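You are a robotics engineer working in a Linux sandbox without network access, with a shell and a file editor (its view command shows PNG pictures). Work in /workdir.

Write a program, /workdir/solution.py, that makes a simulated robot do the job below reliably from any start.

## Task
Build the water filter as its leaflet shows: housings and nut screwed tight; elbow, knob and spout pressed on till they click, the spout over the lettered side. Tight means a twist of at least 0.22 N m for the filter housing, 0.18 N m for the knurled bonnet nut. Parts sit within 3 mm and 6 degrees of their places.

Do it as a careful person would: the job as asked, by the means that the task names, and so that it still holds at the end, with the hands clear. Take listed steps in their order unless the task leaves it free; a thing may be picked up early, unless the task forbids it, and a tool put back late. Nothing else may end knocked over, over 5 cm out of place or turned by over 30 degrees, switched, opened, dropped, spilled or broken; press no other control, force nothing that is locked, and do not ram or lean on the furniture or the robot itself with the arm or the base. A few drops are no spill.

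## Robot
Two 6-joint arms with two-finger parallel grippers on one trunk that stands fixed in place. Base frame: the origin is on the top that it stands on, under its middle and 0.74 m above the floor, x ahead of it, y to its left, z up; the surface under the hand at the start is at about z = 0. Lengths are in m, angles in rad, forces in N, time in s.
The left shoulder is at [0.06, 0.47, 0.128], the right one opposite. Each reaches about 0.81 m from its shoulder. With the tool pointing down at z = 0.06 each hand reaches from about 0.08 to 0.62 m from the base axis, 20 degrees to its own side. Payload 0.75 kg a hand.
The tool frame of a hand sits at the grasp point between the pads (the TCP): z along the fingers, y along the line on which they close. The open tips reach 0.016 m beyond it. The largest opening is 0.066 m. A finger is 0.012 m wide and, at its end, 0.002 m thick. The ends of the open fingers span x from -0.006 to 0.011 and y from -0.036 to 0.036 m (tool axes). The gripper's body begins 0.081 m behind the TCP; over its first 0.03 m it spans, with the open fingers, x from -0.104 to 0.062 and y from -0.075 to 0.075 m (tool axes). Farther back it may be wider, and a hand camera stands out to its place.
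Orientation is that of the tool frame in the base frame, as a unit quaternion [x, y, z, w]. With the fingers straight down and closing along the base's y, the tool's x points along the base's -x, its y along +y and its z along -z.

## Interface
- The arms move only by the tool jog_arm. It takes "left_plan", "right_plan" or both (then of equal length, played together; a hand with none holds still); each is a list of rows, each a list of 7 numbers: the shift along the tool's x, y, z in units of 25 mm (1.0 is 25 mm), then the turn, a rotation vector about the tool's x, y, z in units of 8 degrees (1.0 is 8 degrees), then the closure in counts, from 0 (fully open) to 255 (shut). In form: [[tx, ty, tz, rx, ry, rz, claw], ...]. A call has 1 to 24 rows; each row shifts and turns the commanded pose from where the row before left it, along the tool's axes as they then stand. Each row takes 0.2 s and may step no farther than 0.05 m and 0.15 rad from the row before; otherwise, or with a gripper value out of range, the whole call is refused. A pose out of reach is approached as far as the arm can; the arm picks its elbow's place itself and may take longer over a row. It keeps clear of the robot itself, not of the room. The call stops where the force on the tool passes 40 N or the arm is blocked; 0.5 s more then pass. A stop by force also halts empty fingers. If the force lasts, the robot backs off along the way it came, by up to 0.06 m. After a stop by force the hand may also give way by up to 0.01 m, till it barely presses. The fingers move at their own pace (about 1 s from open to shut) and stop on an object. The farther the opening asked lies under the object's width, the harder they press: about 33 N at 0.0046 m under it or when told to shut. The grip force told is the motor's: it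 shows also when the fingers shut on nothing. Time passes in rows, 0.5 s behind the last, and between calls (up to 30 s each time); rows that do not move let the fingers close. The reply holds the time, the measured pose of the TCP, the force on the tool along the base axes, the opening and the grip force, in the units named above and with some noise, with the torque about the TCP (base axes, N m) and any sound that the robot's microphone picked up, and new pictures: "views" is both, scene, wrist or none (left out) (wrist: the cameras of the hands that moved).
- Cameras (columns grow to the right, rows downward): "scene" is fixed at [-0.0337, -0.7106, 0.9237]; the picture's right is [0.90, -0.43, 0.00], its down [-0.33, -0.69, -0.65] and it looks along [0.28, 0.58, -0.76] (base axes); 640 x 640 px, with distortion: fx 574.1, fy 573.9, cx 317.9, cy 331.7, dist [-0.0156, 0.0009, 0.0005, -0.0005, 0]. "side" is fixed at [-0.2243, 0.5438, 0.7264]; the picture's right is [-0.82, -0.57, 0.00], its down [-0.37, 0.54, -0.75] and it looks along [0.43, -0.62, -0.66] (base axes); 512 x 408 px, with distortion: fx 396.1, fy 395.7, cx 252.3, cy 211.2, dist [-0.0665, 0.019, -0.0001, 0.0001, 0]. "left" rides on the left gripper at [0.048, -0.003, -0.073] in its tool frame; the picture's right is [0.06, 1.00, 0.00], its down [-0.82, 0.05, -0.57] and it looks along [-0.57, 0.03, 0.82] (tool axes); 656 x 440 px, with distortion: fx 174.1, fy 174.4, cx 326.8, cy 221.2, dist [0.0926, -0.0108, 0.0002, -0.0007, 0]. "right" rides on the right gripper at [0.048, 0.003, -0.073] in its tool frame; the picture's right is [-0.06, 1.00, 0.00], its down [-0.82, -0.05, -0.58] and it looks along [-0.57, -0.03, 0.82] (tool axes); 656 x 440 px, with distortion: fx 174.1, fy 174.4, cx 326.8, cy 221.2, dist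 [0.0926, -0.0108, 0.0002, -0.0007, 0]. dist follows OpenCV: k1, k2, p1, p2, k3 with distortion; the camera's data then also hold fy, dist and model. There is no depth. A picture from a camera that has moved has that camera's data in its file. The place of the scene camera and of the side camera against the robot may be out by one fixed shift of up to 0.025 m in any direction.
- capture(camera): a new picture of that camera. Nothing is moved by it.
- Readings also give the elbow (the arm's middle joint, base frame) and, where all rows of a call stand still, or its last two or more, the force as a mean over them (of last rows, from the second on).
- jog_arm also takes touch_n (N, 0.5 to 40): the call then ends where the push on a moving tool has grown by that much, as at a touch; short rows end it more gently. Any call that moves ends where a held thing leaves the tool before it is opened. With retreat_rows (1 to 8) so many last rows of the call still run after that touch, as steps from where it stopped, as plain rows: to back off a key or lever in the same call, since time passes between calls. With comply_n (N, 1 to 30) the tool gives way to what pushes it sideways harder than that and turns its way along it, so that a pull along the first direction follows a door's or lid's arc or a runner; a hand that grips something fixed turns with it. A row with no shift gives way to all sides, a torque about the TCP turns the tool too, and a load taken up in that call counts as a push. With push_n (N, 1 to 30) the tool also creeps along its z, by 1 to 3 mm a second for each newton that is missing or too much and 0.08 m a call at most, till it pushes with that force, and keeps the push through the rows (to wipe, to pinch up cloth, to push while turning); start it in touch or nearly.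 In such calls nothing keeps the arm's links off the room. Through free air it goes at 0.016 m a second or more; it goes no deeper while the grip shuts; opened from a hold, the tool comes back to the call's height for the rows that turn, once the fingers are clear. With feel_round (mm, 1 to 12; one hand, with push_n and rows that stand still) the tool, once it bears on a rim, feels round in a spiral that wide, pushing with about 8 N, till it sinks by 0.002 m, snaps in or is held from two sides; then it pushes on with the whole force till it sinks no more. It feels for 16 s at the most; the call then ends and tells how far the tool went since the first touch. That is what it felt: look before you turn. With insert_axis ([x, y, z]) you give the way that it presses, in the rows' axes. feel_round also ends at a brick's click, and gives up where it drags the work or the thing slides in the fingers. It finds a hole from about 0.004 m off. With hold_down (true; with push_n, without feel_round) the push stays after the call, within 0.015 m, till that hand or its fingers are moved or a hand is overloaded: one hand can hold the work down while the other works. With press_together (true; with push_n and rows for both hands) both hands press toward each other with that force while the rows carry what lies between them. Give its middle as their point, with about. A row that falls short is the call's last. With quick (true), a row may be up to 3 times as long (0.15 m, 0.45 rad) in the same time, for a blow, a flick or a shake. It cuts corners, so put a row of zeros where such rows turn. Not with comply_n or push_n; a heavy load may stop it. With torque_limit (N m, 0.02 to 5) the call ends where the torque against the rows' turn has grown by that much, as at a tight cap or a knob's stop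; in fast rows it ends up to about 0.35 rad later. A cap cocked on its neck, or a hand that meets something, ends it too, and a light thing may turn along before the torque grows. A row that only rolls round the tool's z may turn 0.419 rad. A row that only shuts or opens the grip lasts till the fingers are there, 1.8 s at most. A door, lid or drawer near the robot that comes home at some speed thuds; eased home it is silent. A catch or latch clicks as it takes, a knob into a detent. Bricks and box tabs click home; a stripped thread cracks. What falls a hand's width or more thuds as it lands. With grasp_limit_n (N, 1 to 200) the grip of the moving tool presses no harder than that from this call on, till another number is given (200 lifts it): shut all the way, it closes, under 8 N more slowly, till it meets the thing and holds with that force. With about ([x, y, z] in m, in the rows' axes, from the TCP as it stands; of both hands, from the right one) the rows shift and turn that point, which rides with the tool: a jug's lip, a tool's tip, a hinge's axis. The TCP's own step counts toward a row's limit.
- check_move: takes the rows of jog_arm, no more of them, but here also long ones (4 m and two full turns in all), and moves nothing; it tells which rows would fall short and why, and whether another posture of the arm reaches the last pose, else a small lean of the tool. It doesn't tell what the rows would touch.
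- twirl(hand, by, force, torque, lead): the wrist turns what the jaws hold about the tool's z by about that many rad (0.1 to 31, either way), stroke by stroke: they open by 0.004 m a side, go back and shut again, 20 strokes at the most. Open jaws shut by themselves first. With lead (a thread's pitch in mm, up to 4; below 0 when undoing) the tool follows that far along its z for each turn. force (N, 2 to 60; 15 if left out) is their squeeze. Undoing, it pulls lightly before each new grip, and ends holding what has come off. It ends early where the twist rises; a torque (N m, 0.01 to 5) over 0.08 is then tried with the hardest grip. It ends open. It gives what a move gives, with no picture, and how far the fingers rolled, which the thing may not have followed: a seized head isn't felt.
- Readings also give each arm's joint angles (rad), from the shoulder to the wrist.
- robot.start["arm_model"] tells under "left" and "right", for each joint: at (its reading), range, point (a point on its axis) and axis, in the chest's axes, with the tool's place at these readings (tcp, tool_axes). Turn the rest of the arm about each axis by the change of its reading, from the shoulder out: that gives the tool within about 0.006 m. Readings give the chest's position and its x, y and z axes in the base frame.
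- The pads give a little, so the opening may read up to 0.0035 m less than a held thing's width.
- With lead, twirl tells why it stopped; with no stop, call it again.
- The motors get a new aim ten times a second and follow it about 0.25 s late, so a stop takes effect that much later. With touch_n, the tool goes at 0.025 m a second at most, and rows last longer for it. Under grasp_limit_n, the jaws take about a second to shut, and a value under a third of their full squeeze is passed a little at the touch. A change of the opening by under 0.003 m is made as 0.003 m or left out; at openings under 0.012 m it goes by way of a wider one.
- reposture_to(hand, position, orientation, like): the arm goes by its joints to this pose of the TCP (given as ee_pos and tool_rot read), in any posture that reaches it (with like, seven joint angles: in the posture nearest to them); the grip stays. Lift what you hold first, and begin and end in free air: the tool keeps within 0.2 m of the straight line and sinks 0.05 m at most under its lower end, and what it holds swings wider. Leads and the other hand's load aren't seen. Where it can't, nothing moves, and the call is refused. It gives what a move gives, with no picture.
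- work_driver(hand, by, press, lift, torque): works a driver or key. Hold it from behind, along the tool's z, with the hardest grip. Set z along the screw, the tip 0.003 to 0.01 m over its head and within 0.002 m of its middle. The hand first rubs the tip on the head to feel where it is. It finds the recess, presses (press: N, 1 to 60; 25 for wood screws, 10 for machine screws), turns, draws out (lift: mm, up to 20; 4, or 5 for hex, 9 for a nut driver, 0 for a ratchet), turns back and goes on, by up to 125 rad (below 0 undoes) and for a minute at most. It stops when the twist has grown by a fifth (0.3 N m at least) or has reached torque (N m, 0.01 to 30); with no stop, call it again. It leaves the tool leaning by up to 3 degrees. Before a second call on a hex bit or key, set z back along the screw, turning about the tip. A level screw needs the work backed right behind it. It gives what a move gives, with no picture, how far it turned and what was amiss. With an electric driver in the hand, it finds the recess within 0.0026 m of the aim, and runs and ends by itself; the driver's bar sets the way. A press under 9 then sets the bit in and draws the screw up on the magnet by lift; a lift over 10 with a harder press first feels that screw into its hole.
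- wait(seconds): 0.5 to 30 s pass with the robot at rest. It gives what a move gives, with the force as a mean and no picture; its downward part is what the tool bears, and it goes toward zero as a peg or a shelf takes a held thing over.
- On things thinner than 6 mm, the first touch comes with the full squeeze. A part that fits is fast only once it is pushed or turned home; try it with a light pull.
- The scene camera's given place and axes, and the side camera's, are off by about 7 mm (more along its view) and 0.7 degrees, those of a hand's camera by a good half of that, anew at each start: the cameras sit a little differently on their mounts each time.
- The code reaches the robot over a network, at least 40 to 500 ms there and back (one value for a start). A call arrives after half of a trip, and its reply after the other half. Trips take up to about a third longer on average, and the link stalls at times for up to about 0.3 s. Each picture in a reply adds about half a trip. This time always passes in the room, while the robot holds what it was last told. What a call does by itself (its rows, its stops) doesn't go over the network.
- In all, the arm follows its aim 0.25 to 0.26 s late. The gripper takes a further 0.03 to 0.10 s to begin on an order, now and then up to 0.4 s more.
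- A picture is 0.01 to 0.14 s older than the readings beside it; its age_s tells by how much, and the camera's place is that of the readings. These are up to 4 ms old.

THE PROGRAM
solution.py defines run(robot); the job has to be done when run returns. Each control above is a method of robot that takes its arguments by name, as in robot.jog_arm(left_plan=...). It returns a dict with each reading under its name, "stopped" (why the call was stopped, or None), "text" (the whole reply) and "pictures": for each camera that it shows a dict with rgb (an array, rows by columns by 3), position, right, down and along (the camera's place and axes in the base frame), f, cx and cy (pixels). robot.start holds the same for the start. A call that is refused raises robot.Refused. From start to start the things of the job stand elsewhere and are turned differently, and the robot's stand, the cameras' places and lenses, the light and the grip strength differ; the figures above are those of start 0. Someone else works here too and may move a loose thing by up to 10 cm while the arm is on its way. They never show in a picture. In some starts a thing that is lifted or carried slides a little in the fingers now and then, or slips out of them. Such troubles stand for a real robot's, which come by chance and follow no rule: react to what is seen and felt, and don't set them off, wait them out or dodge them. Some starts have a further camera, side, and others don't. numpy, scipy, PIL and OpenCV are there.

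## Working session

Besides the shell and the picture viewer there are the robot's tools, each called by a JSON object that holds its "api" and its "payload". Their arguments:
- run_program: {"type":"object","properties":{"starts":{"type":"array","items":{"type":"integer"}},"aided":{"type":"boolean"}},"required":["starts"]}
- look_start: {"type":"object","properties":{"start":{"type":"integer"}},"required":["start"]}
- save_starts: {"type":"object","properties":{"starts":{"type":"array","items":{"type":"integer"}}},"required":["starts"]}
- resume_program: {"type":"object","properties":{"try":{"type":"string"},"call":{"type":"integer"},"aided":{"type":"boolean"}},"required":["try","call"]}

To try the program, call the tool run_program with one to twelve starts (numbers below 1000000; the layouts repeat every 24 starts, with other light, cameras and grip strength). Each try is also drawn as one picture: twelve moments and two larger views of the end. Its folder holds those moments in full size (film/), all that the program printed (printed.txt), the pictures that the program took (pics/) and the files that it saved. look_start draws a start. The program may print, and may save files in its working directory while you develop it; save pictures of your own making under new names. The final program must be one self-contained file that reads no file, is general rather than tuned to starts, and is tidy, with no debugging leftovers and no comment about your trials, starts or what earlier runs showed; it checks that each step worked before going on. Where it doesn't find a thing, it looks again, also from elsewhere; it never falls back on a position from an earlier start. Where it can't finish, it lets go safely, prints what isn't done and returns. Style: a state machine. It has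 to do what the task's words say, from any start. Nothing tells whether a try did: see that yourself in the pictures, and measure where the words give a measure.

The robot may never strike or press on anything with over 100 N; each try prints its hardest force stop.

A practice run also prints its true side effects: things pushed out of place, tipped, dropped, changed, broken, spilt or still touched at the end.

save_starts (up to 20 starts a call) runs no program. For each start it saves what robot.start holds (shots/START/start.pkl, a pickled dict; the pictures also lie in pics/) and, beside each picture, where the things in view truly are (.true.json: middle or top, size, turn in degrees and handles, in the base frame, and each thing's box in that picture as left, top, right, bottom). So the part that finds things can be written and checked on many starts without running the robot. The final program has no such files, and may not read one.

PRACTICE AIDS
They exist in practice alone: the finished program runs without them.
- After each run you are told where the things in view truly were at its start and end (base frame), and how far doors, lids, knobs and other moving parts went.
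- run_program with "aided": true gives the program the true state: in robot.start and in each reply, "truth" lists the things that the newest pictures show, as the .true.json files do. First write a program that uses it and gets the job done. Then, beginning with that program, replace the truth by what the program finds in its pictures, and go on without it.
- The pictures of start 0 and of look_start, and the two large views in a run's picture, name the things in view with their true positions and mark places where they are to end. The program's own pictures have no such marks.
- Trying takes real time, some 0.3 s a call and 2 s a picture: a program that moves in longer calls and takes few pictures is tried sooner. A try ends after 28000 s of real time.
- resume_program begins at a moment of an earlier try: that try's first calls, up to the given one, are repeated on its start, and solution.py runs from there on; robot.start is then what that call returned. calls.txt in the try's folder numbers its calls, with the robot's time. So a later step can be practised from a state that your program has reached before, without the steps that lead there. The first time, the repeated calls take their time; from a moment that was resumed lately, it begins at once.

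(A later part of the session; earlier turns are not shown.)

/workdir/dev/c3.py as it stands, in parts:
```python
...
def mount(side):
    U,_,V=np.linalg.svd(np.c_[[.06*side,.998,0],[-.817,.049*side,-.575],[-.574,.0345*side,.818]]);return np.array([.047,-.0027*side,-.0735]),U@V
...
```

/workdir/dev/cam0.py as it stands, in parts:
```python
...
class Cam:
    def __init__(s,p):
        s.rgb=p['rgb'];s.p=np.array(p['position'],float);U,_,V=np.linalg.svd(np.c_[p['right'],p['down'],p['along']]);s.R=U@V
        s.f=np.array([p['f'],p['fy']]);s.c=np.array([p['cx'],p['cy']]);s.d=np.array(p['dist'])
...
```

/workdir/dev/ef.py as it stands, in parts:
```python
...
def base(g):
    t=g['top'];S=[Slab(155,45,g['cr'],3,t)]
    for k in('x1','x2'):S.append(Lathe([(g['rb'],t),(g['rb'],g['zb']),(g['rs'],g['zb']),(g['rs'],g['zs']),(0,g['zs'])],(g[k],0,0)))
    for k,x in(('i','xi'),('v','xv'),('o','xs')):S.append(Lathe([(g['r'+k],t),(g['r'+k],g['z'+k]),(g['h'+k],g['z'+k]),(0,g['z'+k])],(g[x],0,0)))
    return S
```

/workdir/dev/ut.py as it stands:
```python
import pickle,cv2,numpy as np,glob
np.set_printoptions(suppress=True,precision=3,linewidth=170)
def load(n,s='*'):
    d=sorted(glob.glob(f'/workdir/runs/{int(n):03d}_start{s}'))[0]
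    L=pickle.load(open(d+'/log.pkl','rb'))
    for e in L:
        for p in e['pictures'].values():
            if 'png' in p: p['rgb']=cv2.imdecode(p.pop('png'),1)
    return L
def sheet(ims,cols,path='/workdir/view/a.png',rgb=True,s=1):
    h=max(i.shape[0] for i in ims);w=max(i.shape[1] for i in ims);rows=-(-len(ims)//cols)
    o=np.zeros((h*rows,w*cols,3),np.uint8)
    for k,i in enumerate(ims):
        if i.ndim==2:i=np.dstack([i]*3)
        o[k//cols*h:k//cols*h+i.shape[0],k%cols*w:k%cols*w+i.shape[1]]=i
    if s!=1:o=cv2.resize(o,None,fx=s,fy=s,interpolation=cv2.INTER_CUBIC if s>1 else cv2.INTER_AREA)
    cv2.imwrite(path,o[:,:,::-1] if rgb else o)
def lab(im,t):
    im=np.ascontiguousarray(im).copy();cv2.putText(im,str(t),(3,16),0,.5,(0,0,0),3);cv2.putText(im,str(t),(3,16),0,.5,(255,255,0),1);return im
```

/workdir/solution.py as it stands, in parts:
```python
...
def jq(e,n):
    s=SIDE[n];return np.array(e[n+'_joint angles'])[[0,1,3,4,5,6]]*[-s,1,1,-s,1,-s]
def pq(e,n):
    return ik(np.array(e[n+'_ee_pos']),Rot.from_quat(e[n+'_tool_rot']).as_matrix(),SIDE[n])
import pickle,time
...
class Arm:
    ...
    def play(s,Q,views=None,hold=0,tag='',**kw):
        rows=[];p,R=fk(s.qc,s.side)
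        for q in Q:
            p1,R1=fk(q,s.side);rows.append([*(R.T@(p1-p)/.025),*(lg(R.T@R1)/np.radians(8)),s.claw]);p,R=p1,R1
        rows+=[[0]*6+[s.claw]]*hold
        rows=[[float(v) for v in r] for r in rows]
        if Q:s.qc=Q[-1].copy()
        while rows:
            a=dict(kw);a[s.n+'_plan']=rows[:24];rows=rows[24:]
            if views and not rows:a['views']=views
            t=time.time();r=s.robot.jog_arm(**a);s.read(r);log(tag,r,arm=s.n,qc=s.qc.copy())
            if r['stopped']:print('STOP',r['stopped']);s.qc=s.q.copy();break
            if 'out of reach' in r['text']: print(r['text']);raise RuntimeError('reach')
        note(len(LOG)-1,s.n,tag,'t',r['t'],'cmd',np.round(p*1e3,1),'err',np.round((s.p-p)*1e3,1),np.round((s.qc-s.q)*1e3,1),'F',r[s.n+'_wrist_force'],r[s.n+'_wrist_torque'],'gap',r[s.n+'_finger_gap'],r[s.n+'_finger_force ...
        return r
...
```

View /workdir/view/a.png

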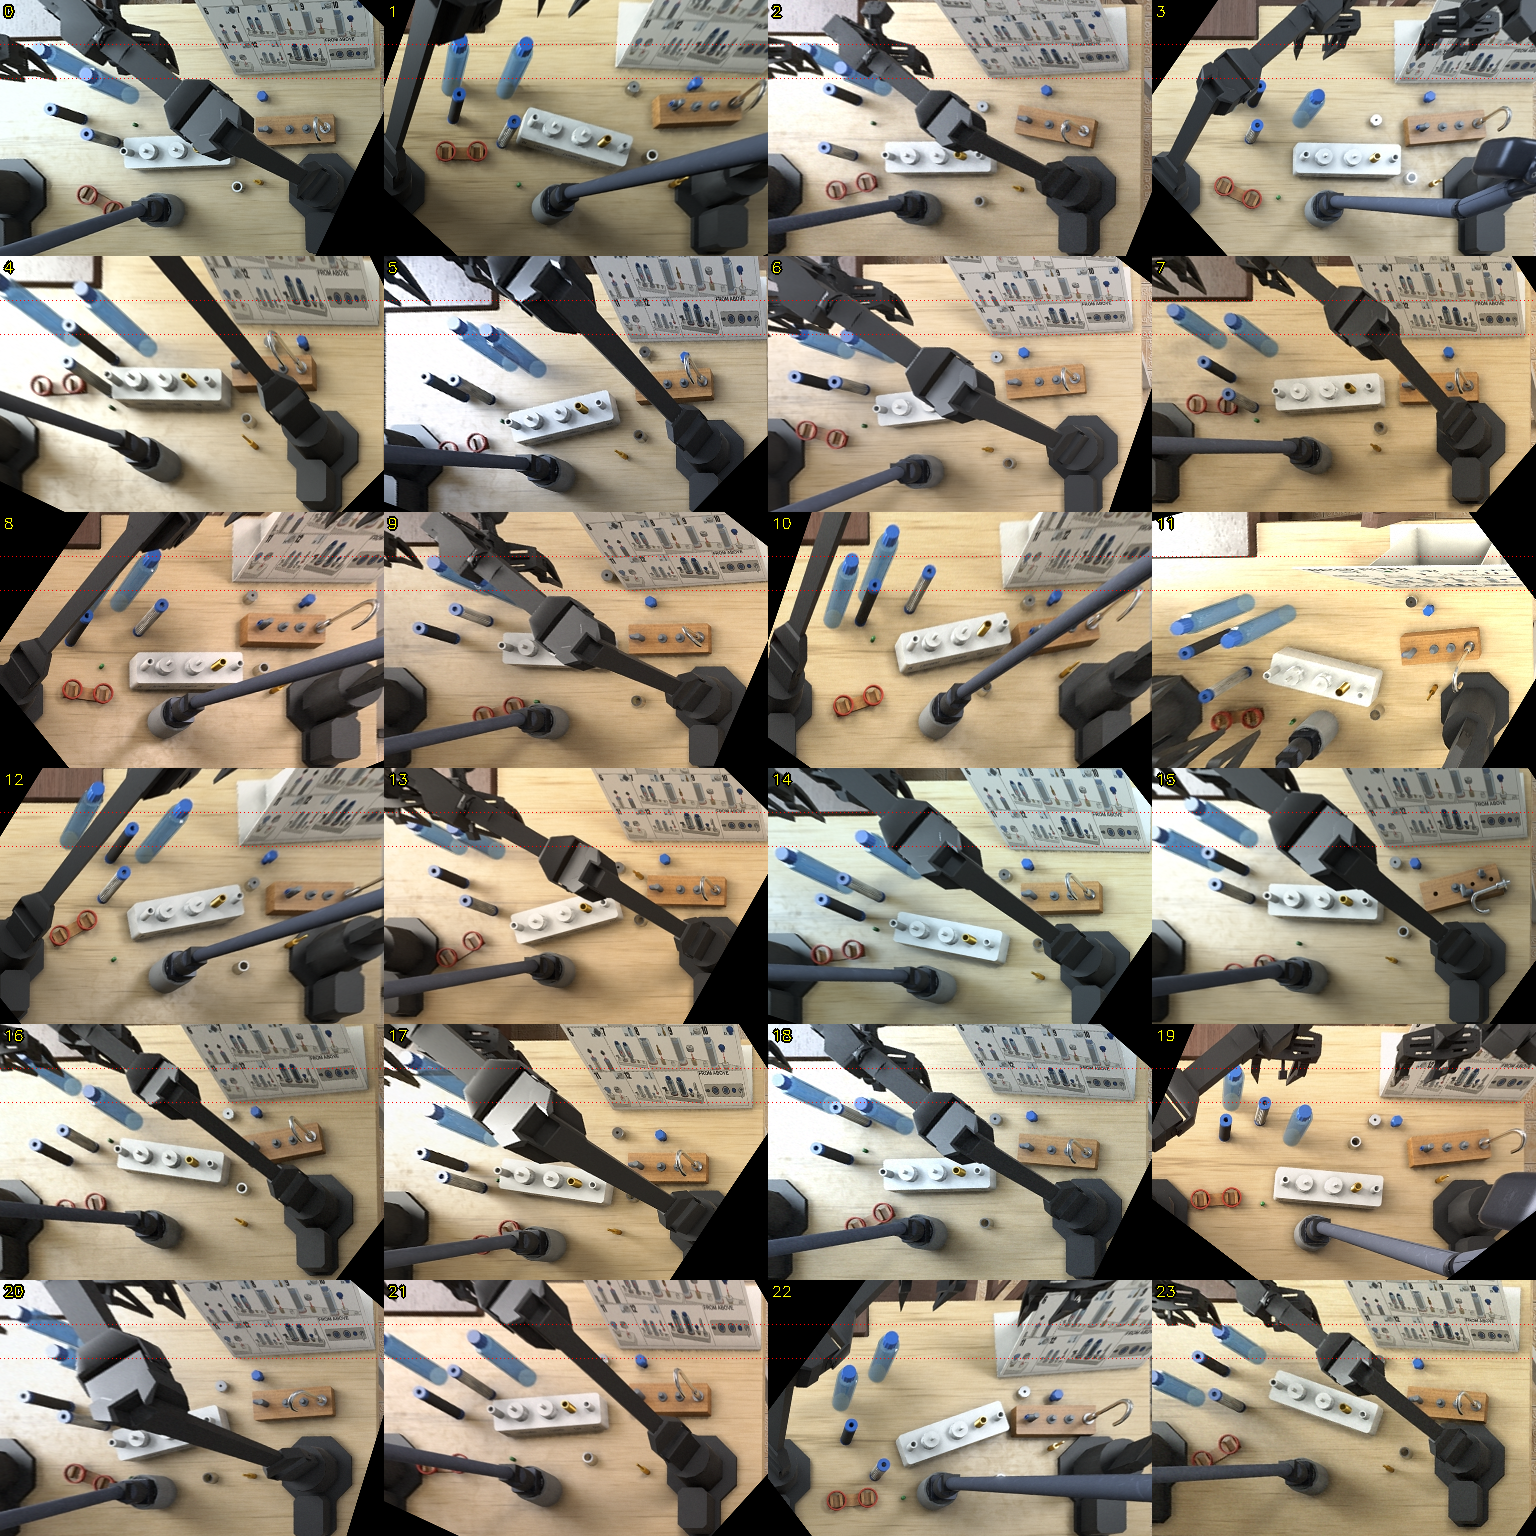

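```bash
mkdir -p /workdir/src; cd /workdir/src; cat > a_geometry.py <<'E'
"""Builds the water filter of the leaflet with two arms and their hand cameras.

The arms' readings are first calibrated against the filter base. Each part is then
found by matching its model to the pictures, picked, measured in the fingers, set
in, fastened and looked at again. The class Job at the end is the state machine.
Poses are 4 x 4 matrices in the base frame; lengths are metres unless marked MM.
"""
from dataclasses import dataclass

import cv2
import numpy as np
from scipy.optimize import least_squares
from scipy.spatial.transform import Rotation

# ---------------------------------------------------------------- geometry

MM = 0.001
DEG = np.pi / 180
X, Y, Z = np.eye(3)


def turn(vector):
    """The rotation matrix of a rotation vector."""
    return cv2.Rodrigues(np.asarray(vector, float))[0]


def pose(at=(0, 0, 0), axes=np.eye(3)):
    result = np.eye(4)
    result[:3, :3], result[:3, 3] = axes, at
    return result


def spun(angle):
    return pose(axes=turn(Z * angle))


def inverse(place):
    return pose(-place[:3, 3] @ place[:3, :3], place[:3, :3].T)


def carry(place, points):
    return points @ place[:3, :3].T + place[:3, 3]


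def raised(place, height):
    return pose(Z * height) @ place


def from_twist(twist):
    return pose(twist[:3], turn(twist[3:]))


def to_twist(place):
    return np.r_[place[:3, 3], Rotation.from_matrix(place[:3, :3]).as_rotvec()]


def norm(vectors):
    return np.linalg.norm(vectors, axis=-1)


def unit(vectors):
    return vectors / (norm(vectors)[..., None] + 1e-12)


def wrap(angle):
    return (angle + np.pi) % (2 * np.pi) - np.pi


def heading(place):
    return np.arctan2(place[1, 0], place[0, 0])


def tilt(place):
    return np.arccos(np.clip(place[2, 2], -1, 1))


def pointing(yaw, lean=0.0):
    """Tool axes with the fingers down; a lean below 0 lowers the camera's side."""
    return turn(Z * yaw) @ turn(Y * (np.pi + lean))
E
cat > b_shapes.py <<'E'
# ------------------------------------------------------------------ shapes
# A solid gives its outline (points, tangents as long as the points lie apart,
# outward normals), tells what it hides from an eye and how far points are from it.


class Lathe:
    """A body of revolution, by its (radius, height) corners in MM from the bottom up."""

    def __init__(self, corners, colour=None, at=(0, 0, 0), axes=np.eye(3), rims=True):
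        self.corners = np.array(corners, float) * MM
        self.colour, self.place = colour, pose(np.array(at) * MM, axes)
        self.sides = np.diff(self.corners, axis=0)
        self.faces = unit(self.sides[:, ::-1] * [1, -1])
        between = unit(np.vstack([self.faces[:1], self.faces]) + np.vstack([self.faces, self.faces[-1:]]))
        between[0] += (0, 1)
        self.rims = [self.circle(corner, normal) for corner, normal in zip(self.corners, between)
                     if rims and corner[0] > 0]
        self.skin = np.hstack([self.circle(corner + side / 2, face)[:, ::2]
                               for corner, side, face in zip(self.corners, self.sides, self.faces)])

    @staticmethod
    def circle(corner, normal):
        count = 2 * int(np.clip(corner[0] / MM, 6, 20))
        angles = np.arange(count) * 2 * np.pi / count
        out = np.c_[np.cos(angles), np.sin(angles), 0 * angles]
        return np.array([out * corner[0] + Z * corner[1], np.cross(Z, out) * corner[0] * angles[1],
                         out * normal[0] + Z * normal[1]])

    def outline(self, eye):
        lines = [np.zeros((3, 0, 3))] + self.rims
        for corner, side, face in zip(self.corners, self.sides, self.faces):
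            grazing = (corner @ face - eye[2] * face[1]) / (face[0] * norm(eye[:2]) + 1e-12)
            if face[0] < 0.9 or abs(grazing) > 0.95:
                continue
            count = int(np.clip(norm(side) / (4 * MM), 1, 12))
            along = corner + (np.arange(count)[:, None] + 0.5) / count * side
            flat = np.array(np.broadcast_arrays(along, side / count, face))
            for sign in (-1, 1):
                angle = np.arctan2(eye[1], eye[0]) + sign * np.arccos(grazing)
                lines.append(flat @ [[np.cos(angle), np.sin(angle), 0], Z])
        return np.hstack(lines)

    def hides(self, points, eye):
        (x, y, z), (dx, dy, dz) = points.T, (eye - points).T
        hidden = np.zeros(len(points), bool)
        with np.errstate(all="ignore"):
            for (r0, z0), (r1, z1) in zip(self.corners, self.corners[1:]):
                if z0 == z1:
                    t = (z0 - z) / dz
                    r = np.hypot(x + t * dx, y + t * dy)
                    hidden |= (t > 0) & (t < 1) & ((r - r0) * (r - r1) < 0)
                    continue
                slope = (r1 - r0) / (z1 - z0)
                r, dr = r0 + slope * (z - z0), slope * dz
                a, b = dx * dx + dy * dy - dr * dr, x * dx + y * dy - r * dr
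                root = np.sqrt(b * b - a * (x * x + y * y - r * r))
                for t in ((-b - root) / a, (-b + root) / a):
                    hidden |= (t > 0) & (t < 1) & ((z + t * dz - z0) * (z + t * dz - z1) < 0)
        return hidden

    def distance(self, points):
        (radius, top), bottom = self.corners.max(0), self.corners[:, 1].min()
        return outside(np.c_[norm(points[:, :2]) - radius,
                             np.maximum(points[:, 2] - top, bottom - points[:, 2])])


class Slab:
    """A plate with rounded corners: length, width, corner radius, bottom and top in MM."""

    def __init__(self, length, width, corner, bottom, top, colour=None, at=(0, 0, 0), axes=np.eye(3)):
        self.half = np.array([length, width, top - bottom]) * MM / 2
        self.colour = colour
        self.place = pose(np.array(at) * MM, axes) @ pose(Z * (top + bottom) * MM / 2)
        rim, corner = [], corner * MM
        for side in range(4):
            out, along, _ = turn(Z * side * np.pi / 2).T
            depth, span = self.half[side % 2], self.half[1 - side % 2] - corner
            steps, step = np.linspace(-span, span, int(span / (3.5 * MM)) + 2, retstep=True)
            rim += [(out * depth + along * s, along * step, out + Z) for s in steps]
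            for angle in np.array([22.5, 45, 67.5]) * DEG:
                normal = turn(Z * angle) @ out
                rim.append((out * (depth - corner) + along * span + normal * corner,
                            np.cross(Z, normal) * corner * 0.4, normal + Z))
        self.rims = np.tile(np.array(rim).transpose(1, 0, 2), (1, 2, 1))
        self.rims[0, :, 2] = np.repeat([self.half[2], -self.half[2]], len(rim))
        spots = [(u, v, 1) for u in np.linspace(-0.9, 0.9, 12) for v in (-0.75, 0.75)]
        self.skin = np.array(np.broadcast_arrays(spots * self.half, X, Z))

    def outline(self, eye):
        return self.rims

    def hides(self, points, eye):
        with np.errstate(all="ignore"):
            a, b = (-self.half - points) / (eye - points), (self.half - points) / (eye - points)
        return np.maximum(np.minimum(a, b).max(1), 0) < np.minimum(np.maximum(a, b).min(1), 1)

    def distance(self, points):
        return outside(abs(points) - self.half)


def outside(excess):
    """The signed distance from a box, given how far points lie beyond its sides."""
    return norm(np.maximum(excess, 0)) + np.minimum(excess.max(1), 0)


def rod(radius, bottom, top, colour=None, **placing):
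    return Lathe([(0, bottom), (radius, bottom), (radius, top), (0, top)], colour, **placing)


class Shape:
    """Solids joined into one thing. Its z is its axis, its origin the middle of its foot."""

    def __init__(self, *solids):
        self.solids = solids
        self.hull = np.vstack([carry(s.place, np.hstack([s.outline(X), s.skin])[0]) for s in solids])
        self.middle = (self.hull.min(0) + self.hull.max(0)) / 2
        self.radius = norm(self.hull - self.middle).max()

    def hides(self, points, eye):
        hidden = np.zeros(len(points), bool)
        for solid in self.solids:
            back = inverse(solid.place)
            hidden |= solid.hides(carry(back, points), carry(back, eye))
        return hidden

    def distance(self, points):
        return np.min([s.distance(carry(inverse(s.place), points)) for s in self.solids], axis=0)

    def gather(self, solids, lines, eye):
        """Joins lines of the solids; gives points, tangents and which of them the eye sees."""
        points = np.vstack([carry(s.place, line[0]) for s, line in zip(solids, lines)])
        tangents, normals = np.hstack([line[1:] @ s.place[:3, :3].T for s, line in zip(solids, lines)])
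        return points, tangents, ~self.hides(points + normals * 0.3 * MM, eye)

    def outline(self, eye):
        lines = [s.outline(carry(inverse(s.place), eye)) for s in self.solids]
        points, tangents, seen = self.gather(self.solids, lines, eye)
        return points[seen], tangents[seen]

    def patches(self, eye):
        """Points of known colour that the eye sees, with their colours' names."""
        points, _, seen = self.gather(self.solids, [s.skin for s in self.solids], eye)
        colours = np.concatenate([[s.colour or ""] * s.skin.shape[1] for s in self.solids])
        seen &= colours != ""
        return points[seen], colours[seen]


def socket(x, radius, bore, top, colour=None):
    return Lathe([(radius, 30), (radius, top), (bore, top), (0, top)], colour, at=(x, 0, 0))


def boss(x):
    return Lathe([(23, 30), (23, 44), (5.1, 44), (5.1, 56), (0, 56)], at=(x, 0, 0))


def cartridge(colour):
    cap = [(6.8, 0), (17, 0), (17, 6), (6.8, 6)]
    return Shape(Lathe(cap, "blue"), Lathe([(16.5, 6), (16.5, 30), (16.5, 55), (16.5, 79)], colour, rims=False),
                 Lathe(cap, "blue", at=(0, 0, 79)))


def gooseneck():
    """The spout's tube: up from the sleeve, then over toward -y and down again."""
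    angles = np.linspace(0, np.pi, 7)
    bends = np.vstack([(0, 0, 37), np.c_[0 * angles, 26 * np.cos(angles) - 26, 98.5 + 26 * np.sin(angles)],
                       (0, -52, 86)])
    for start, step in zip(bends, np.diff(bends, axis=0)):
        yield Lathe([(4.5, 0), (4.5, norm(step))], at=start, rims=False,
                    axes=turn(X * np.arctan2(-step[1], step[2])))


INLET, SEDIMENT, CARBON, TAP, OUTLET = -134, -76, 9, 74, 130    # MM along the base
SHAPES = {
    "base": Shape(Slab(310, 90, 10.5, 3, 30, "pale"), boss(SEDIMENT), boss(CARBON), socket(INLET, 11, 6.55, 54),
                  socket(TAP, 11.5, 7.9, 52), socket(OUTLET, 10.5, 6.7, 46)),
    "rack": Shape(Slab(230, 84, 4, 0, 22, "brown")),
    "check valve": Shape(Lathe([(0, 0), (5.8, 0), (5.8, 9), (3.8, 12), (0, 12)], "green")),
    "elbow": Shape(rod(5.8, 0, 11, "grey"), rod(8.8, 11, 35, "grey"),
                   rod(7, 0, 21, "grey", at=(0, 0, 26), axes=turn(Y * -90 * DEG)),
                   rod(5.2, 21, 24, "blue", at=(0, 0, 26), axes=turn(Y * -90 * DEG))),
    "gasket": Shape(Lathe([(24.5, 0), (29, 0), (29, 5), (24.5, 5), (24.5, 0)], "red")),
    "sediment cartridge": cartridge("pale"),
    "carbon cartridge": cartridge("black"),
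    "stopper": Shape(rod(5.5, 0, 9, "grey"), rod(13, 9, 12, "grey"), rod(7, 12, 22, "grey")),
    "housing": Shape(Lathe([(28.5, 0), (28.5, 116), (0, 116)], "glass"), rod(18, 116, 130, "blue")),
    "valve core": Shape(rod(7.7, 0, 24, "brass"), rod(3.5, 24, 46, "brass")),
    "bonnet nut": Shape(Lathe([(12.5, 0), (16.7, 0), (16.7, 13), (4.2, 13), (0, 13)])),
    "knob": Shape(rod(9, 0, 10, "blue"), rod(15.3, 10, 23, "blue")),
    "collar": Shape(Lathe([(12.5, 0), (18, 0), (15, 16), (11.3, 16), (12.5, 0)])),
    "spout": Shape(rod(5.8, 0, 14), rod(15, 14, 17), rod(7, 17, 37), *gooseneck()),
}


class Thing:
    """Something on the table; its place is None while it is not known."""

    def __init__(self, kind, place=None):
        self.kind, self.shape, self.place = kind, SHAPES[kind], place

    def middle(self):
        return carry(self.place, self.shape.middle)

    def hides(self, points, eye):
        hidden = np.zeros(len(points), bool)
        near = norm(np.cross(unit(points - eye), self.middle() - eye)) < self.shape.radius
        if near.any():
            back = inverse(self.place)
            hidden[near] = self.shape.hides(carry(back, points[near]), carry(back, eye))
        return hidden


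def finger_corners(gap, side):
    """Corners round one finger and its slide, in the tool's axes."""
    corners = [(x, gap / 2 / MM + y, z) for xs, thickness, z in
               (((-6, 6), 2, 16), ((-27, 22), 36, -56), ((-18, 18), 38, -81))
               for x in xs for y in (0, thickness)]
    return np.array(corners) * [1, side, 1] * MM
E
cat > c_vision.py <<'E'
# ------------------------------------------------------------------ vision

EDGE_NOISE = 0.5                                           # pixels
VIEW_NOISE = np.array([0.3 * MM] * 3 + [0.0015] * 3)       # what calibration leaves in a camera's pose


def ramp(value, low, high):
    return np.clip((value - low) / (high - low), 0, 1)


def colour_map(rgb, colour):
    """How much each pixel has the named colour, from 0 to 1."""
    red, green, blue = cv2.split(cv2.GaussianBlur(rgb.astype(np.float32), (0, 0), 0.8))

    def over(a, b):
        return (a - b) / (a + b + 20)

    warmth = over(red, blue)
    return {
        "blue": lambda: ramp(-warmth, 0.12, 0.28),
        "glass": lambda: ramp(-warmth, -0.05, 0.08),
        "red": lambda: ramp(over(red, green), 0.2, 0.35),
        "green": lambda: ramp(over(green, np.maximum(red, blue)), 0.02, 0.14),
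        "brass": lambda: ramp(over(green, blue), 0.2, 0.4),
        "brown": lambda: ramp(over(red, green), 0.08, 0.16),
        "pale": lambda: ramp(warmth, 0.2, 0.08) * ramp(green, 50, 90),
        "grey": lambda: ramp(abs(warmth + 0.04), 0.2, 0.1) * ramp(green, 200, 150),
        "black": lambda: ramp(green, 90, 50),
    }[colour]()


class View:
    """One picture of a hand camera, with the readings that place it."""

    def __init__(self, picture, arm):
        self.arm, self.joints, self.gap, self.rgb = arm, arm.joints, arm.gap, picture["rgb"]
        left, _, right = np.linalg.svd(np.c_[picture["right"], picture["down"], picture["along"]])
        self.mount = inverse(arm.forward(arm.joints)) @ pose(picture["position"], left @ right)
        self.focus = np.array([picture["f"], picture.get("fy", picture["f"])])
        self.centre = np.array([picture["cx"], picture["cy"]])
        self.distortion = picture.get("dist", [0] * 5)
        lab = cv2.cvtColor(self.rgb.astype(np.float32) / 255, cv2.COLOR_RGB2Lab)
        self.lab = cv2.GaussianBlur(lab * np.float32([1, 1.5, 1.5]), (0, 0), 0.6)
        self.free = self.beside_fingers()
        self.maps = {}

    def tool(self):
        return self.arm.tool(self.joints)

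    def camera_in_tool(self):
        error = self.arm.errors[6:12]
        return pose(self.mount[:3, 3] + error[:3], turn(error[3:]) @ self.mount[:3, :3])

    def camera(self):
        return self.tool() @ self.camera_in_tool()

    def pixels(self, points):
        """Where points given in the camera's axes lie in the picture."""
        depth = np.maximum(points[..., 2], 1e-4)
        a, b = points[..., 0] / depth, points[..., 1] / depth
        k1, k2, p1, p2, k3 = self.distortion
        square = np.minimum(a * a + b * b, 5)
        gain = 1 + square * (k1 + square * (k2 + square * k3)) + np.clip(2 * (p1 * b + p2 * a), -0.1, 0.1)
        return np.stack([a * gain + p2 * square, b * gain + p1 * square], -1) * self.focus + self.centre

    def beside_fingers(self):
        covered = np.zeros(self.rgb.shape[:2], np.uint8)
        for side in (-1, 1):
            corners = carry(inverse(self.camera_in_tool()), finger_corners(self.gap, side))
            for piece in (corners[:8], corners[4:]):
                pixels = np.clip(self.pixels(piece), -2000, 2000).round().astype(np.int32)
                cv2.fillConvexPoly(covered, cv2.convexHull(pixels), 1)
        return 1 - cv2.dilate(covered, np.ones((7, 7))).astype(np.float32)

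    def edge_map(self, blur):
        """The direction of the edges as (cos, sin) of twice its angle, shorter where they are faint."""
        if blur not in self.maps:
            smooth = cv2.GaussianBlur(self.lab, (0, 0), 0.6)
            gx, gy = cv2.Sobel(smooth, -1, 1, 0) / 8, cv2.Sobel(smooth, -1, 0, 1) / 8
            xx, xy, yy = (gx * gx).sum(2), (gx * gy).sum(2), (gy * gy).sum(2)
            weight = self.free / (xx + yy + 6)
            self.maps[blur] = cv2.GaussianBlur(np.dstack([(xx - yy) * weight, 2 * xy * weight, self.free]),
                                               (0, 0), blur)
        return self.maps[blur]

    def colour_map(self, colour):
        if colour not in self.maps:
            self.maps[colour] = colour_map(self.rgb, colour) * self.free
        return self.maps[colour]

    def nearest_edges(self, pixels, normals, reach):
        """How far along each normal the likeliest edge lies, and how strong it is."""
        steps = np.arange(-reach - 1, reach + 1.01, 0.5)
        lines = pixels[:, None] + steps[:, None] * normals[:, None]
        across = (normals[:, ::-1] * [1, -1])[:, None]
        profile = sum(sample(self.lab, lines + s * across, cv2.INTER_CUBIC) for s in (-1, 0, 1)) / 3
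        slope = norm(profile[:, 2:] - profile[:, :-2])
        before, here, after, steps = slope[:, :-2], slope[:, 1:-1], slope[:, 2:], steps[2:-2]
        strength = here * ((here >= before) & (here > after) & (here > 0.8))
        offsets = steps + np.clip((before - after) / np.minimum(before - 2 * here + after, -1e-6), -1, 1) / 4
        best = (strength / (strength + 4) * np.exp(-2 * (steps / reach) ** 2)).argmax(1)
        rows = np.arange(len(best))
        return offsets[rows, best], strength[rows, best]


def sample(image, pixels, method=cv2.INTER_LINEAR):
    return cv2.remap(image, pixels.astype(np.float32), None, method)


def unhidden(points, place, eye, others):
    points = carry(place, points)
    points = points + unit(eye - points) * 1.5 * MM
    seen = points[:, 2] > -3 * MM
    for other in others:
        seen &= ~other.hides(points, eye)
    return seen


def trace(view, shape, place, others):
    """The outline as the view should show it: points, their pixels, normals and weights."""
    camera = view.camera()
    points, tangents = shape.outline(carry(inverse(place), camera[:3, 3]))
    seen = unhidden(points, place, camera[:3, 3], others)
    points, tangents, into = points[seen], tangents[seen], inverse(camera) @ place
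    pixels = view.pixels(carry(into, points))
    along = (view.pixels(carry(into, points + tangents / 100)) - pixels) * 100
    return points, pixels, unit(along)[:, ::-1] * [-1, 1], np.minimum(norm(along) / 3, 1)


def match(view, shape, place, shifts, others=(), blur=1.0):
    """For each shift of the place: sums of edge match, its weight, colour match and its weight."""
    camera = view.camera()
    into, moves = inverse(camera) @ place, (shifts @ camera[:3, :3])[:, None].astype(np.float32)
    sums = np.zeros((4, len(shifts)))
    points, _, normals, weights = trace(view, shape, place, others)
    if len(points):
        found = sample(view.edge_map(blur), view.pixels(carry(into, points).astype(np.float32) + moves))
        nx, ny = normals.T
        sums[0] = found[..., 0] @ (weights * (nx * nx - ny * ny)) + found[..., 1] @ (weights * 2 * nx * ny)
        sums[1] = found[..., 2] @ weights
    points, colours = shape.patches(carry(inverse(place), camera[:3, 3]))
    seen = unhidden(points, place, camera[:3, 3], others)
    for colour in set(colours[seen]):
        pixels = view.pixels(carry(into, points[seen & (colours == colour)]).astype(np.float32) + moves)
        sums[2] += sample(view.colour_map(colour), pixels).sum(1)
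        sums[3] += sample(view.free, pixels).sum(1)
    return sums


def likeness(views, shape, place, shifts=np.zeros((1, 3)), others=(), blur=1.0):
    """How well the pictures show the shape at each shift of the place, from 0 to 1."""
    edges, length, colour, area = sum(match(view, shape, place, shifts, others, blur) for view in views)
    if not any(solid.colour for solid in shape.solids):
        return edges / (length + 5)
    return edges / (length + 5) * (0.2 + 0.8 * colour / (area + 1))


def evidence(view, shape, place, frame, others, reach):
    """What a view tells of a twist of the shape in the frame: information matrix and vector."""
    points, pixels, normals, weights = trace(view, shape, place, others)
    if not len(points):
        return np.zeros((6, 6)), np.zeros(6)
    offsets, strength = view.nearest_edges(pixels, normals, reach)
    weights = weights * sample(view.free, pixels[None])[0] * strength / (strength + 3)
    weights = weights / (1 + (offsets / (0.3 * reach)) ** 2) / EDGE_NOISE ** 2
    into, points = inverse(view.camera()) @ frame, carry(inverse(frame) @ place, points)
    slopes = np.array([((view.pixels(carry(into @ from_twist(step), points)) - pixels) * normals).sum(1)
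                       for step in np.eye(6) * 1e-5]) / 1e-5
    information, pull = (slopes * weights) @ slopes.T, slopes @ (weights * offsets)
    eye = inverse(into)[:3, 3]
    lever = np.eye(6)
    lever[:3, 3:] = np.cross(eye, np.eye(3)).T
    noise = (lever * VIEW_NOISE ** 2) @ lever.T
    depth = (points.mean(0) - eye) * 0.2 / max(norm(pixels - pixels.mean(0)).mean(), 1)    # blur alters sizes
    noise[:3, :3] += np.outer(depth, depth)
    damping = np.linalg.inv(np.eye(6) + information @ noise)
    return damping @ information, damping @ pull


def fit(views, shape, place, slack, others=(), frame=None, start=None, reaches=(4, 3, 2, 2, 2)):
    """Moves the shape onto the pictures' edges; gives its place and the information on it.

    slack is how far it is expected to lie from the given place, in MM and degrees
    along the axes of the frame. The search begins at start, if that is given.
    """
    frame = pose(place[:3, 3]) if frame is None else frame
    local, prior = inverse(frame) @ place, np.diag((np.array(slack) * np.repeat([MM, DEG], 3)) ** -2.0)
    place = place if start is None else start
    for reach in reaches:
        moved = place @ inverse(local)
        parts = [evidence(view, shape, place, moved, others, reach) for view in views]
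        information = sum(part[0] for part in parts)
        pull = sum(part[1] for part in parts) - prior @ to_twist(inverse(frame) @ moved)
        place = moved @ from_twist(np.linalg.solve(information + prior, pull)) @ local
    return place, information


def grid(span, step, first=X, second=Y):
    steps = np.arange(-round(span / step), round(span / step) + 1) * step
    return (steps[:, None, None] * first + steps[:, None] * second).reshape(-1, 3)


def slide(views, shape, places, shifts, others=(), blur=1.0):
    """The best shift of each of the places, as (likeness, place), best first."""
    found = []
    for place in places:
        scores = likeness(views, shape, place, shifts, others, blur)
        found.append((scores.max(), pose(shifts[scores.argmax()]) @ place))
    return sorted(found, key=lambda item: -item[0])
E
cat > d_arm.py <<'E'
# -------------------------------------------------------------------- arms

UPPER_ARM, FOREARM, HAND = np.array([0.05955, 0, 0.3]), 0.3, 0.19973
STRETCH = 0.597                                            # the farthest the wrist is sent from the shoulder
LOWEST = np.array([-3.0, -1.75, 0.25, -1.5, -1.8, -2.97])
HIGHEST = np.array([3.0, 1.2, 3.03, 1.5, 2.17, 2.97])
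FRICTION_LAG = np.array([4, 10.5, 7, 3, 3, 4]) * 0.001     # rad that a moving joint trails its aim
STIFFNESS = np.array([120, 210, 330, 100, 100, 20])        # N m per rad
ERROR_SPREAD = np.array([30, 30, 30, 30, 30, 60, 3, 3, 7, 7, 7, 7, 3, 3, 2, 4, 4, 4]) * 0.001
OPENING = 0.066
FINGERTIP = 0.016


class Trouble(Exception):
    """A step did not go as planned."""


class Dropped(Trouble):
    """The part is no longer in the fingers."""


class Arm:
    """One arm: its kinematics, the errors of its readings and its moves."""

    def __init__(self, robot, name):
        self.robot, self.name = robot, name
        self.side = 1 if name == "left" else -1
        self.shoulder = np.array([0.06, 0.47 * self.side, 0.128])
        self.errors = np.zeros(18)    # joint offsets, twist of the camera's mount, twist of the stand
        self.read(robot.start)
        self.aim = self.forward(self.joints)
        if norm(to_twist(inverse(self.aim) @ pose(axes=pointing(0)))[3:]) < 3 * DEG:
            self.aim[:3, :3] = pointing(0)
        self.sag = np.zeros(6)
        self.claw = 0.0
        self.heard = ""

    def read(self, reply):
        axes = Rotation.from_quat(reply[self.name + "_tool_rot"]).as_matrix()
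        self.joints = self.backward(pose(reply[self.name + "_ee_pos"], axes))
        self.gap = reply[self.name + "_finger_gap"]
        self.squeeze = reply[self.name + "_finger_force"]
        self.force = np.array(reply[self.name + "_wrist_force"])
        self.torque = np.array(reply[self.name + "_wrist_torque"])

    def links(self, joints):
        """Elbow, wrist and tool pose for these joint angles, as the readings have them."""
        axes = turn(Z * joints[0]) @ turn(Y * joints[1])
        elbow = self.shoulder + axes @ UPPER_ARM
        axes = axes @ turn(Y * joints[2])
        wrist = elbow + axes[:, 2] * FOREARM
        axes = axes @ turn(Z * joints[3]) @ turn(Y * joints[4]) @ turn(Z * joints[5])
        return elbow, wrist, pose(wrist + axes[:, 2] * HAND, axes)

    def forward(self, joints):
        return self.links(joints)[2]

    def backward(self, tool):
        """The joint angles of a tool pose, as the readings have it."""
        wrist = tool[:3, 3] - tool[:3, 2] * HAND - self.shoulder
        upper, crook = norm(UPPER_ARM), np.arctan2(UPPER_ARM[0], UPPER_ARM[2])
        bend = np.arccos(np.clip((wrist @ wrist - upper ** 2 - FOREARM ** 2) / (2 * upper * FOREARM), -1, 1))
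        waist = np.arctan2(wrist[1], wrist[0])
        lift = (np.arctan2(norm(wrist[:2]), wrist[2]) - crook
                - np.arctan2(FOREARM * np.sin(bend), upper + FOREARM * np.cos(bend)))
        rest = (turn(Z * waist) @ turn(Y * (lift + bend + crook))).T @ tool[:3, :3]
        sign = 1 if rest[0, 2] >= 0 else -1
        return np.array([waist, lift, bend + crook, np.arctan2(sign * rest[1, 2], sign * rest[0, 2]),
                         sign * np.arccos(np.clip(rest[2, 2], -1, 1)),
                         np.arctan2(sign * rest[2, 1], -sign * rest[2, 0])])

    def tool(self, joints=None):
        """Where the tool truly is at these readings."""
        joints = self.joints if joints is None else joints
        return from_twist(self.errors[12:]) @ self.forward(joints + self.errors[:6])

    def overreach(self, tool):
        return norm(tool[:3, 3] - tool[:3, 2] * HAND - self.shoulder) - STRETCH

    def joints_for(self, tool):
        joints = self.backward(inverse(from_twist(self.errors[12:])) @ tool) - self.errors[:6]
        joints[5] = wrap(joints[5])
        return joints

    def reaches(self, tool):
        joints = self.joints_for(tool)
        return self.overreach(tool) <= 0 and (joints >= LOWEST).all() and (joints <= HIGHEST).all()

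    def nearest(self, tool):
        """Joint angles for the pose; where it is out of reach, for one nearer the shoulder."""
        inward = unit((self.shoulder - tool[:3, 3]) * [1, 1, 0])
        for _ in range(30):
            if self.overreach(tool) <= 0:
                break
            tool = pose(inward * (self.overreach(tool) + 0.2 * MM)) @ tool
        return np.clip(self.joints_for(tool), LOWEST, HIGHEST)

    def line(self, start, end, step):
        """Joint angles along the straight way between two tool poses."""
        twist = to_twist(inverse(start) @ end)
        count = int(max(norm(twist[:3]) / step, norm(twist[3:]) / 0.1)) + 1
        return [self.nearest(start @ from_twist(twist * (k + 1) / count)) for k in range(count)]

    def between(self, start, end):
        """Joint angles from one posture to another, a row's length apart."""
        count = 1
        while True:
            way = list(np.linspace(start, end, count + 1))
            tools = [self.forward(joints) for joints in way]
            steps = np.array([to_twist(inverse(a) @ b) for a, b in zip(tools, tools[1:])])
            excess = max(norm(steps[:, :3]).max() / 0.03, norm(steps[:, 3:]).max() / 0.115)
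            if excess <= 1:
                return way[1:]
            count = max(count + 1, int(count * excess))

    def send(self, aims, rest=0, look=False, **options):
        """Plays tool poses as rows. Gives the view if it looks, else why it stopped."""
        aims = list(aims) + [aims[-1] if aims else self.aim] * rest
        while aims:
            batch, aims = aims[:24], aims[24:]
            rows = [(to_twist(inverse(a) @ b) / np.repeat([0.025, 8 * DEG], 3)).tolist() + [self.claw]
                    for a, b in zip([self.aim] + batch, batch)]
            if look and not aims:
                options["views"] = "wrist"
            reply = self.robot.jog_arm(**{self.name + "_plan": rows}, **options)
            self.aim = batch[-1]
            self.absorb(reply)
            if reply["stopped"]:
                if "left the tool" in reply["stopped"]:
                    raise Dropped("it left the fingers")
                raise Trouble(reply["stopped"])
        return View(reply["pictures"][self.name], self) if look else None

    def absorb(self, reply):
        self.read(reply)
        self.heard += reply["text"]
        if reply["stopped"] or "out of reach" in reply["text"]:
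            self.aim = self.forward(self.joints)

    def follow(self, way, **options):
        """Goes through joint angles, aiming ahead by what friction and sag hold back."""
        aims, at, lead = [], self.joints, self.backward(self.aim) - self.joints - self.sag
        for joints in way:
            moving = abs(joints - at) > 0.0008
            lead = np.where(moving, np.sign(joints - at) * FRICTION_LAG, np.clip(lead, -FRICTION_LAG, FRICTION_LAG))
            at = np.where(moving, joints, at)
            aims.append(at + lead + self.sag)
        aims = self.between(self.backward(self.aim), aims[0]) + aims[1:]
        last_step = abs(way[-1] - ([self.joints] + list(way))[-3:][0])
        view = self.send([self.forward(joints) for joints in aims], **options)
        lag = aims[-1] - self.joints
        self.sag = np.where(last_step > 0.006, self.sag + 0.7 * (lag - lead - self.sag),
                            np.clip(self.sag, lag - FRICTION_LAG, lag + FRICTION_LAG)).clip(-0.025, 0.025)
        return view

    def move(self, tool, step=8 * MM, **options):
        return self.follow(self.line(self.tool(), tool, step), **options)

    def nudge(self, shift, rows=1, **options):
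        """Shifts the aim a little; the waist, which sticks, is led past its friction."""
        change = self.backward(pose(shift) @ self.forward(self.joints)) - self.joints
        before = self.backward(self.aim)
        aim = before + change
        if abs(change[0]) > 0.0007:
            extra = self.joints[0] + change[0] + self.sag[0] + np.sign(change[0]) * 0.003 - aim[0]
            if extra * change[0] > 0:
                aim[[0, 5]] += extra
        view = self.send([self.forward(q) for q in np.linspace(before, aim, rows + 1)[1:]], **options)
        lag = aim[0] - self.joints[0]
        self.sag[0] = np.clip(self.sag[0], lag - FRICTION_LAG[0], lag + FRICTION_LAG[0])
        return view

    def set_opening(self, gap):
        """The opening that the fingers take during the next move."""
        self.claw = float(np.clip(255 * (1 - gap / OPENING), 0, 255))

    def look(self):
        return self.send([], rest=1, look=True)
E
cd ..; cat > build.py <<'E'
"""python build.py [final | dev [extra.py]]: joins src/*.py into solution.py; lines ending in #D are for development only."""
import sys,glob,re
def text(dev):
    t='\n\n'.join(open(f).read().strip('\n')+'\n' for f in sorted(glob.glob('/workdir/src/?_*.py')))
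    if not dev: t=''.join(l for l in t.splitlines(True) if not l.rstrip().endswith('#D'))
    return t
if __name__=='__main__':
    dev=sys.argv[1]!='final';t=text(dev)
    if dev: t+='\n\n'+open('/workdir/dev/hooks.py').read()+''.join('\n'+open(f).read() for f in sys.argv[2:])
    open('/workdir/solution.py','w').write(t);compile(t,'solution.py','exec');print(len(t.splitlines()),'lines')
E
cat > dev/lib.py <<'E'
import sys,glob,types,time
from ut import *
for _f in sorted(glob.glob('/workdir/src/?_*.py')): exec(compile(open(_f).read(),_f,'exec'))
def note(*a): print(*a)
def mkarms(e): r=types.SimpleNamespace(start=e);return {n:Arm(r,n) for n in('left','right')}
def mkview(e,arm): arm.read(e);return View(e['pictures'][arm.name],arm)
def overlay(v,things,s=2,crop=None,others=(),mask=True,gamma=1):
    im=(255*(v.rgb/255.)**gamma).astype(np.uint8)
    if mask: im[cv2.morphologyEx(v.free,cv2.MORPH_GRADIENT,np.ones((2,2)))>0]=(255,255,0)
    im=cv2.resize(im,None,fx=s,fy=s,interpolation=cv2.INTER_CUBIC);c=None
    for k,t in enumerate(things):
        px=trace(v,t.shape,t.place,[o for o in others if o is not t])[1]
        if c is None and len(px): c=(px.min(0)+px.max(0))/2
        for u in px[(abs(px)<2000).all(1)]: cv2.circle(im,tuple(np.round((u+.5)*s*16-8).astype(int)),16,[(255,0,0),(0,255,0),(255,0,255),(0,255,255)][k%4],-1,cv2.LINE_AA,4)
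    if crop: im=cv2.getRectSubPix(im,(crop,crop),tuple(map(float,np.clip(c,0,[655,439])*s)))
    return im
E
cd dev; cat > t1.py <<'E'
from lib import *
for s in range(24):
    S=pickle.load(open(f'../shots/{s}/start.pkl','rb'));A=mkarms(S)
    import kin
    print(s,S['chest position'],[round(abs(A[n].joints-kin.jq(S,n)).max(),4) for n in A],[np.round(View(S['pictures'][n],A[n]).focus,1) for n in A],S['pictures']['left']['rgb'].shape) if s%3==0 else 0
L=load(5,0);A=mkarms(L[0]);ims=[]
for i in(0,69,70,72):
    n=[k for k in L[i]['pictures'] if k in A][0];ims.append(overlay(mkview(L[i],A[n]),[],1,gamma=.6))
sheet(ims,2)
E
python t1.py
```

```text
0 [0.0002, 0.0001, 0.1279] [np.float64(0.0017), np.float64(0.0018)] [array([174.1, 174.4]), array([174.1, 174.4])] (440, 656, 3)
3 [-0.0, 0.0001, 0.128] [np.float64(0.0021), np.float64(0.0016)] [array([174.1, 174.4]), array([174.1, 174.4])] (440, 656, 3)
6 [0.0001, -0.0001, 0.1279] [np.float64(0.0017), np.float64(0.0028)] [array([174.1, 174.4]), array([174.1, 174.4])] (440, 656, 3)
9 [0.0, 0.0001, 0.1281] [np.float64(0.0023), np.float64(0.0022)] [array([174.1, 174.4]), array([174.1, 174.4])] (440, 656, 3)
12 [0.0001, -0.0, 0.128] [np.float64(0.0016), np.float64(0.0014)] [array([174.1, 174.4]), array([174.1, 174.4])] (440, 656, 3)
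15 [-0.0, 0.0001, 0.128] [np.float64(0.0017), np.float64(0.0025)] [array([174.1, 174.4]), array([174.1, 174.4])] (440, 656, 3)
18 [0.0001, -0.0, 0.128] [np.float64(0.0017), np.float64(0.0025)] [array([174.1, 174.4]), array([174.1, 174.4])] (440, 656, 3)
21 [-0.0, 0.0, 0.1279] [np.float64(0.0008), np.float64(0.0019)] [array([174.1, 174.4]), array([174.1, 174.4])] (440, 656, 3)
```

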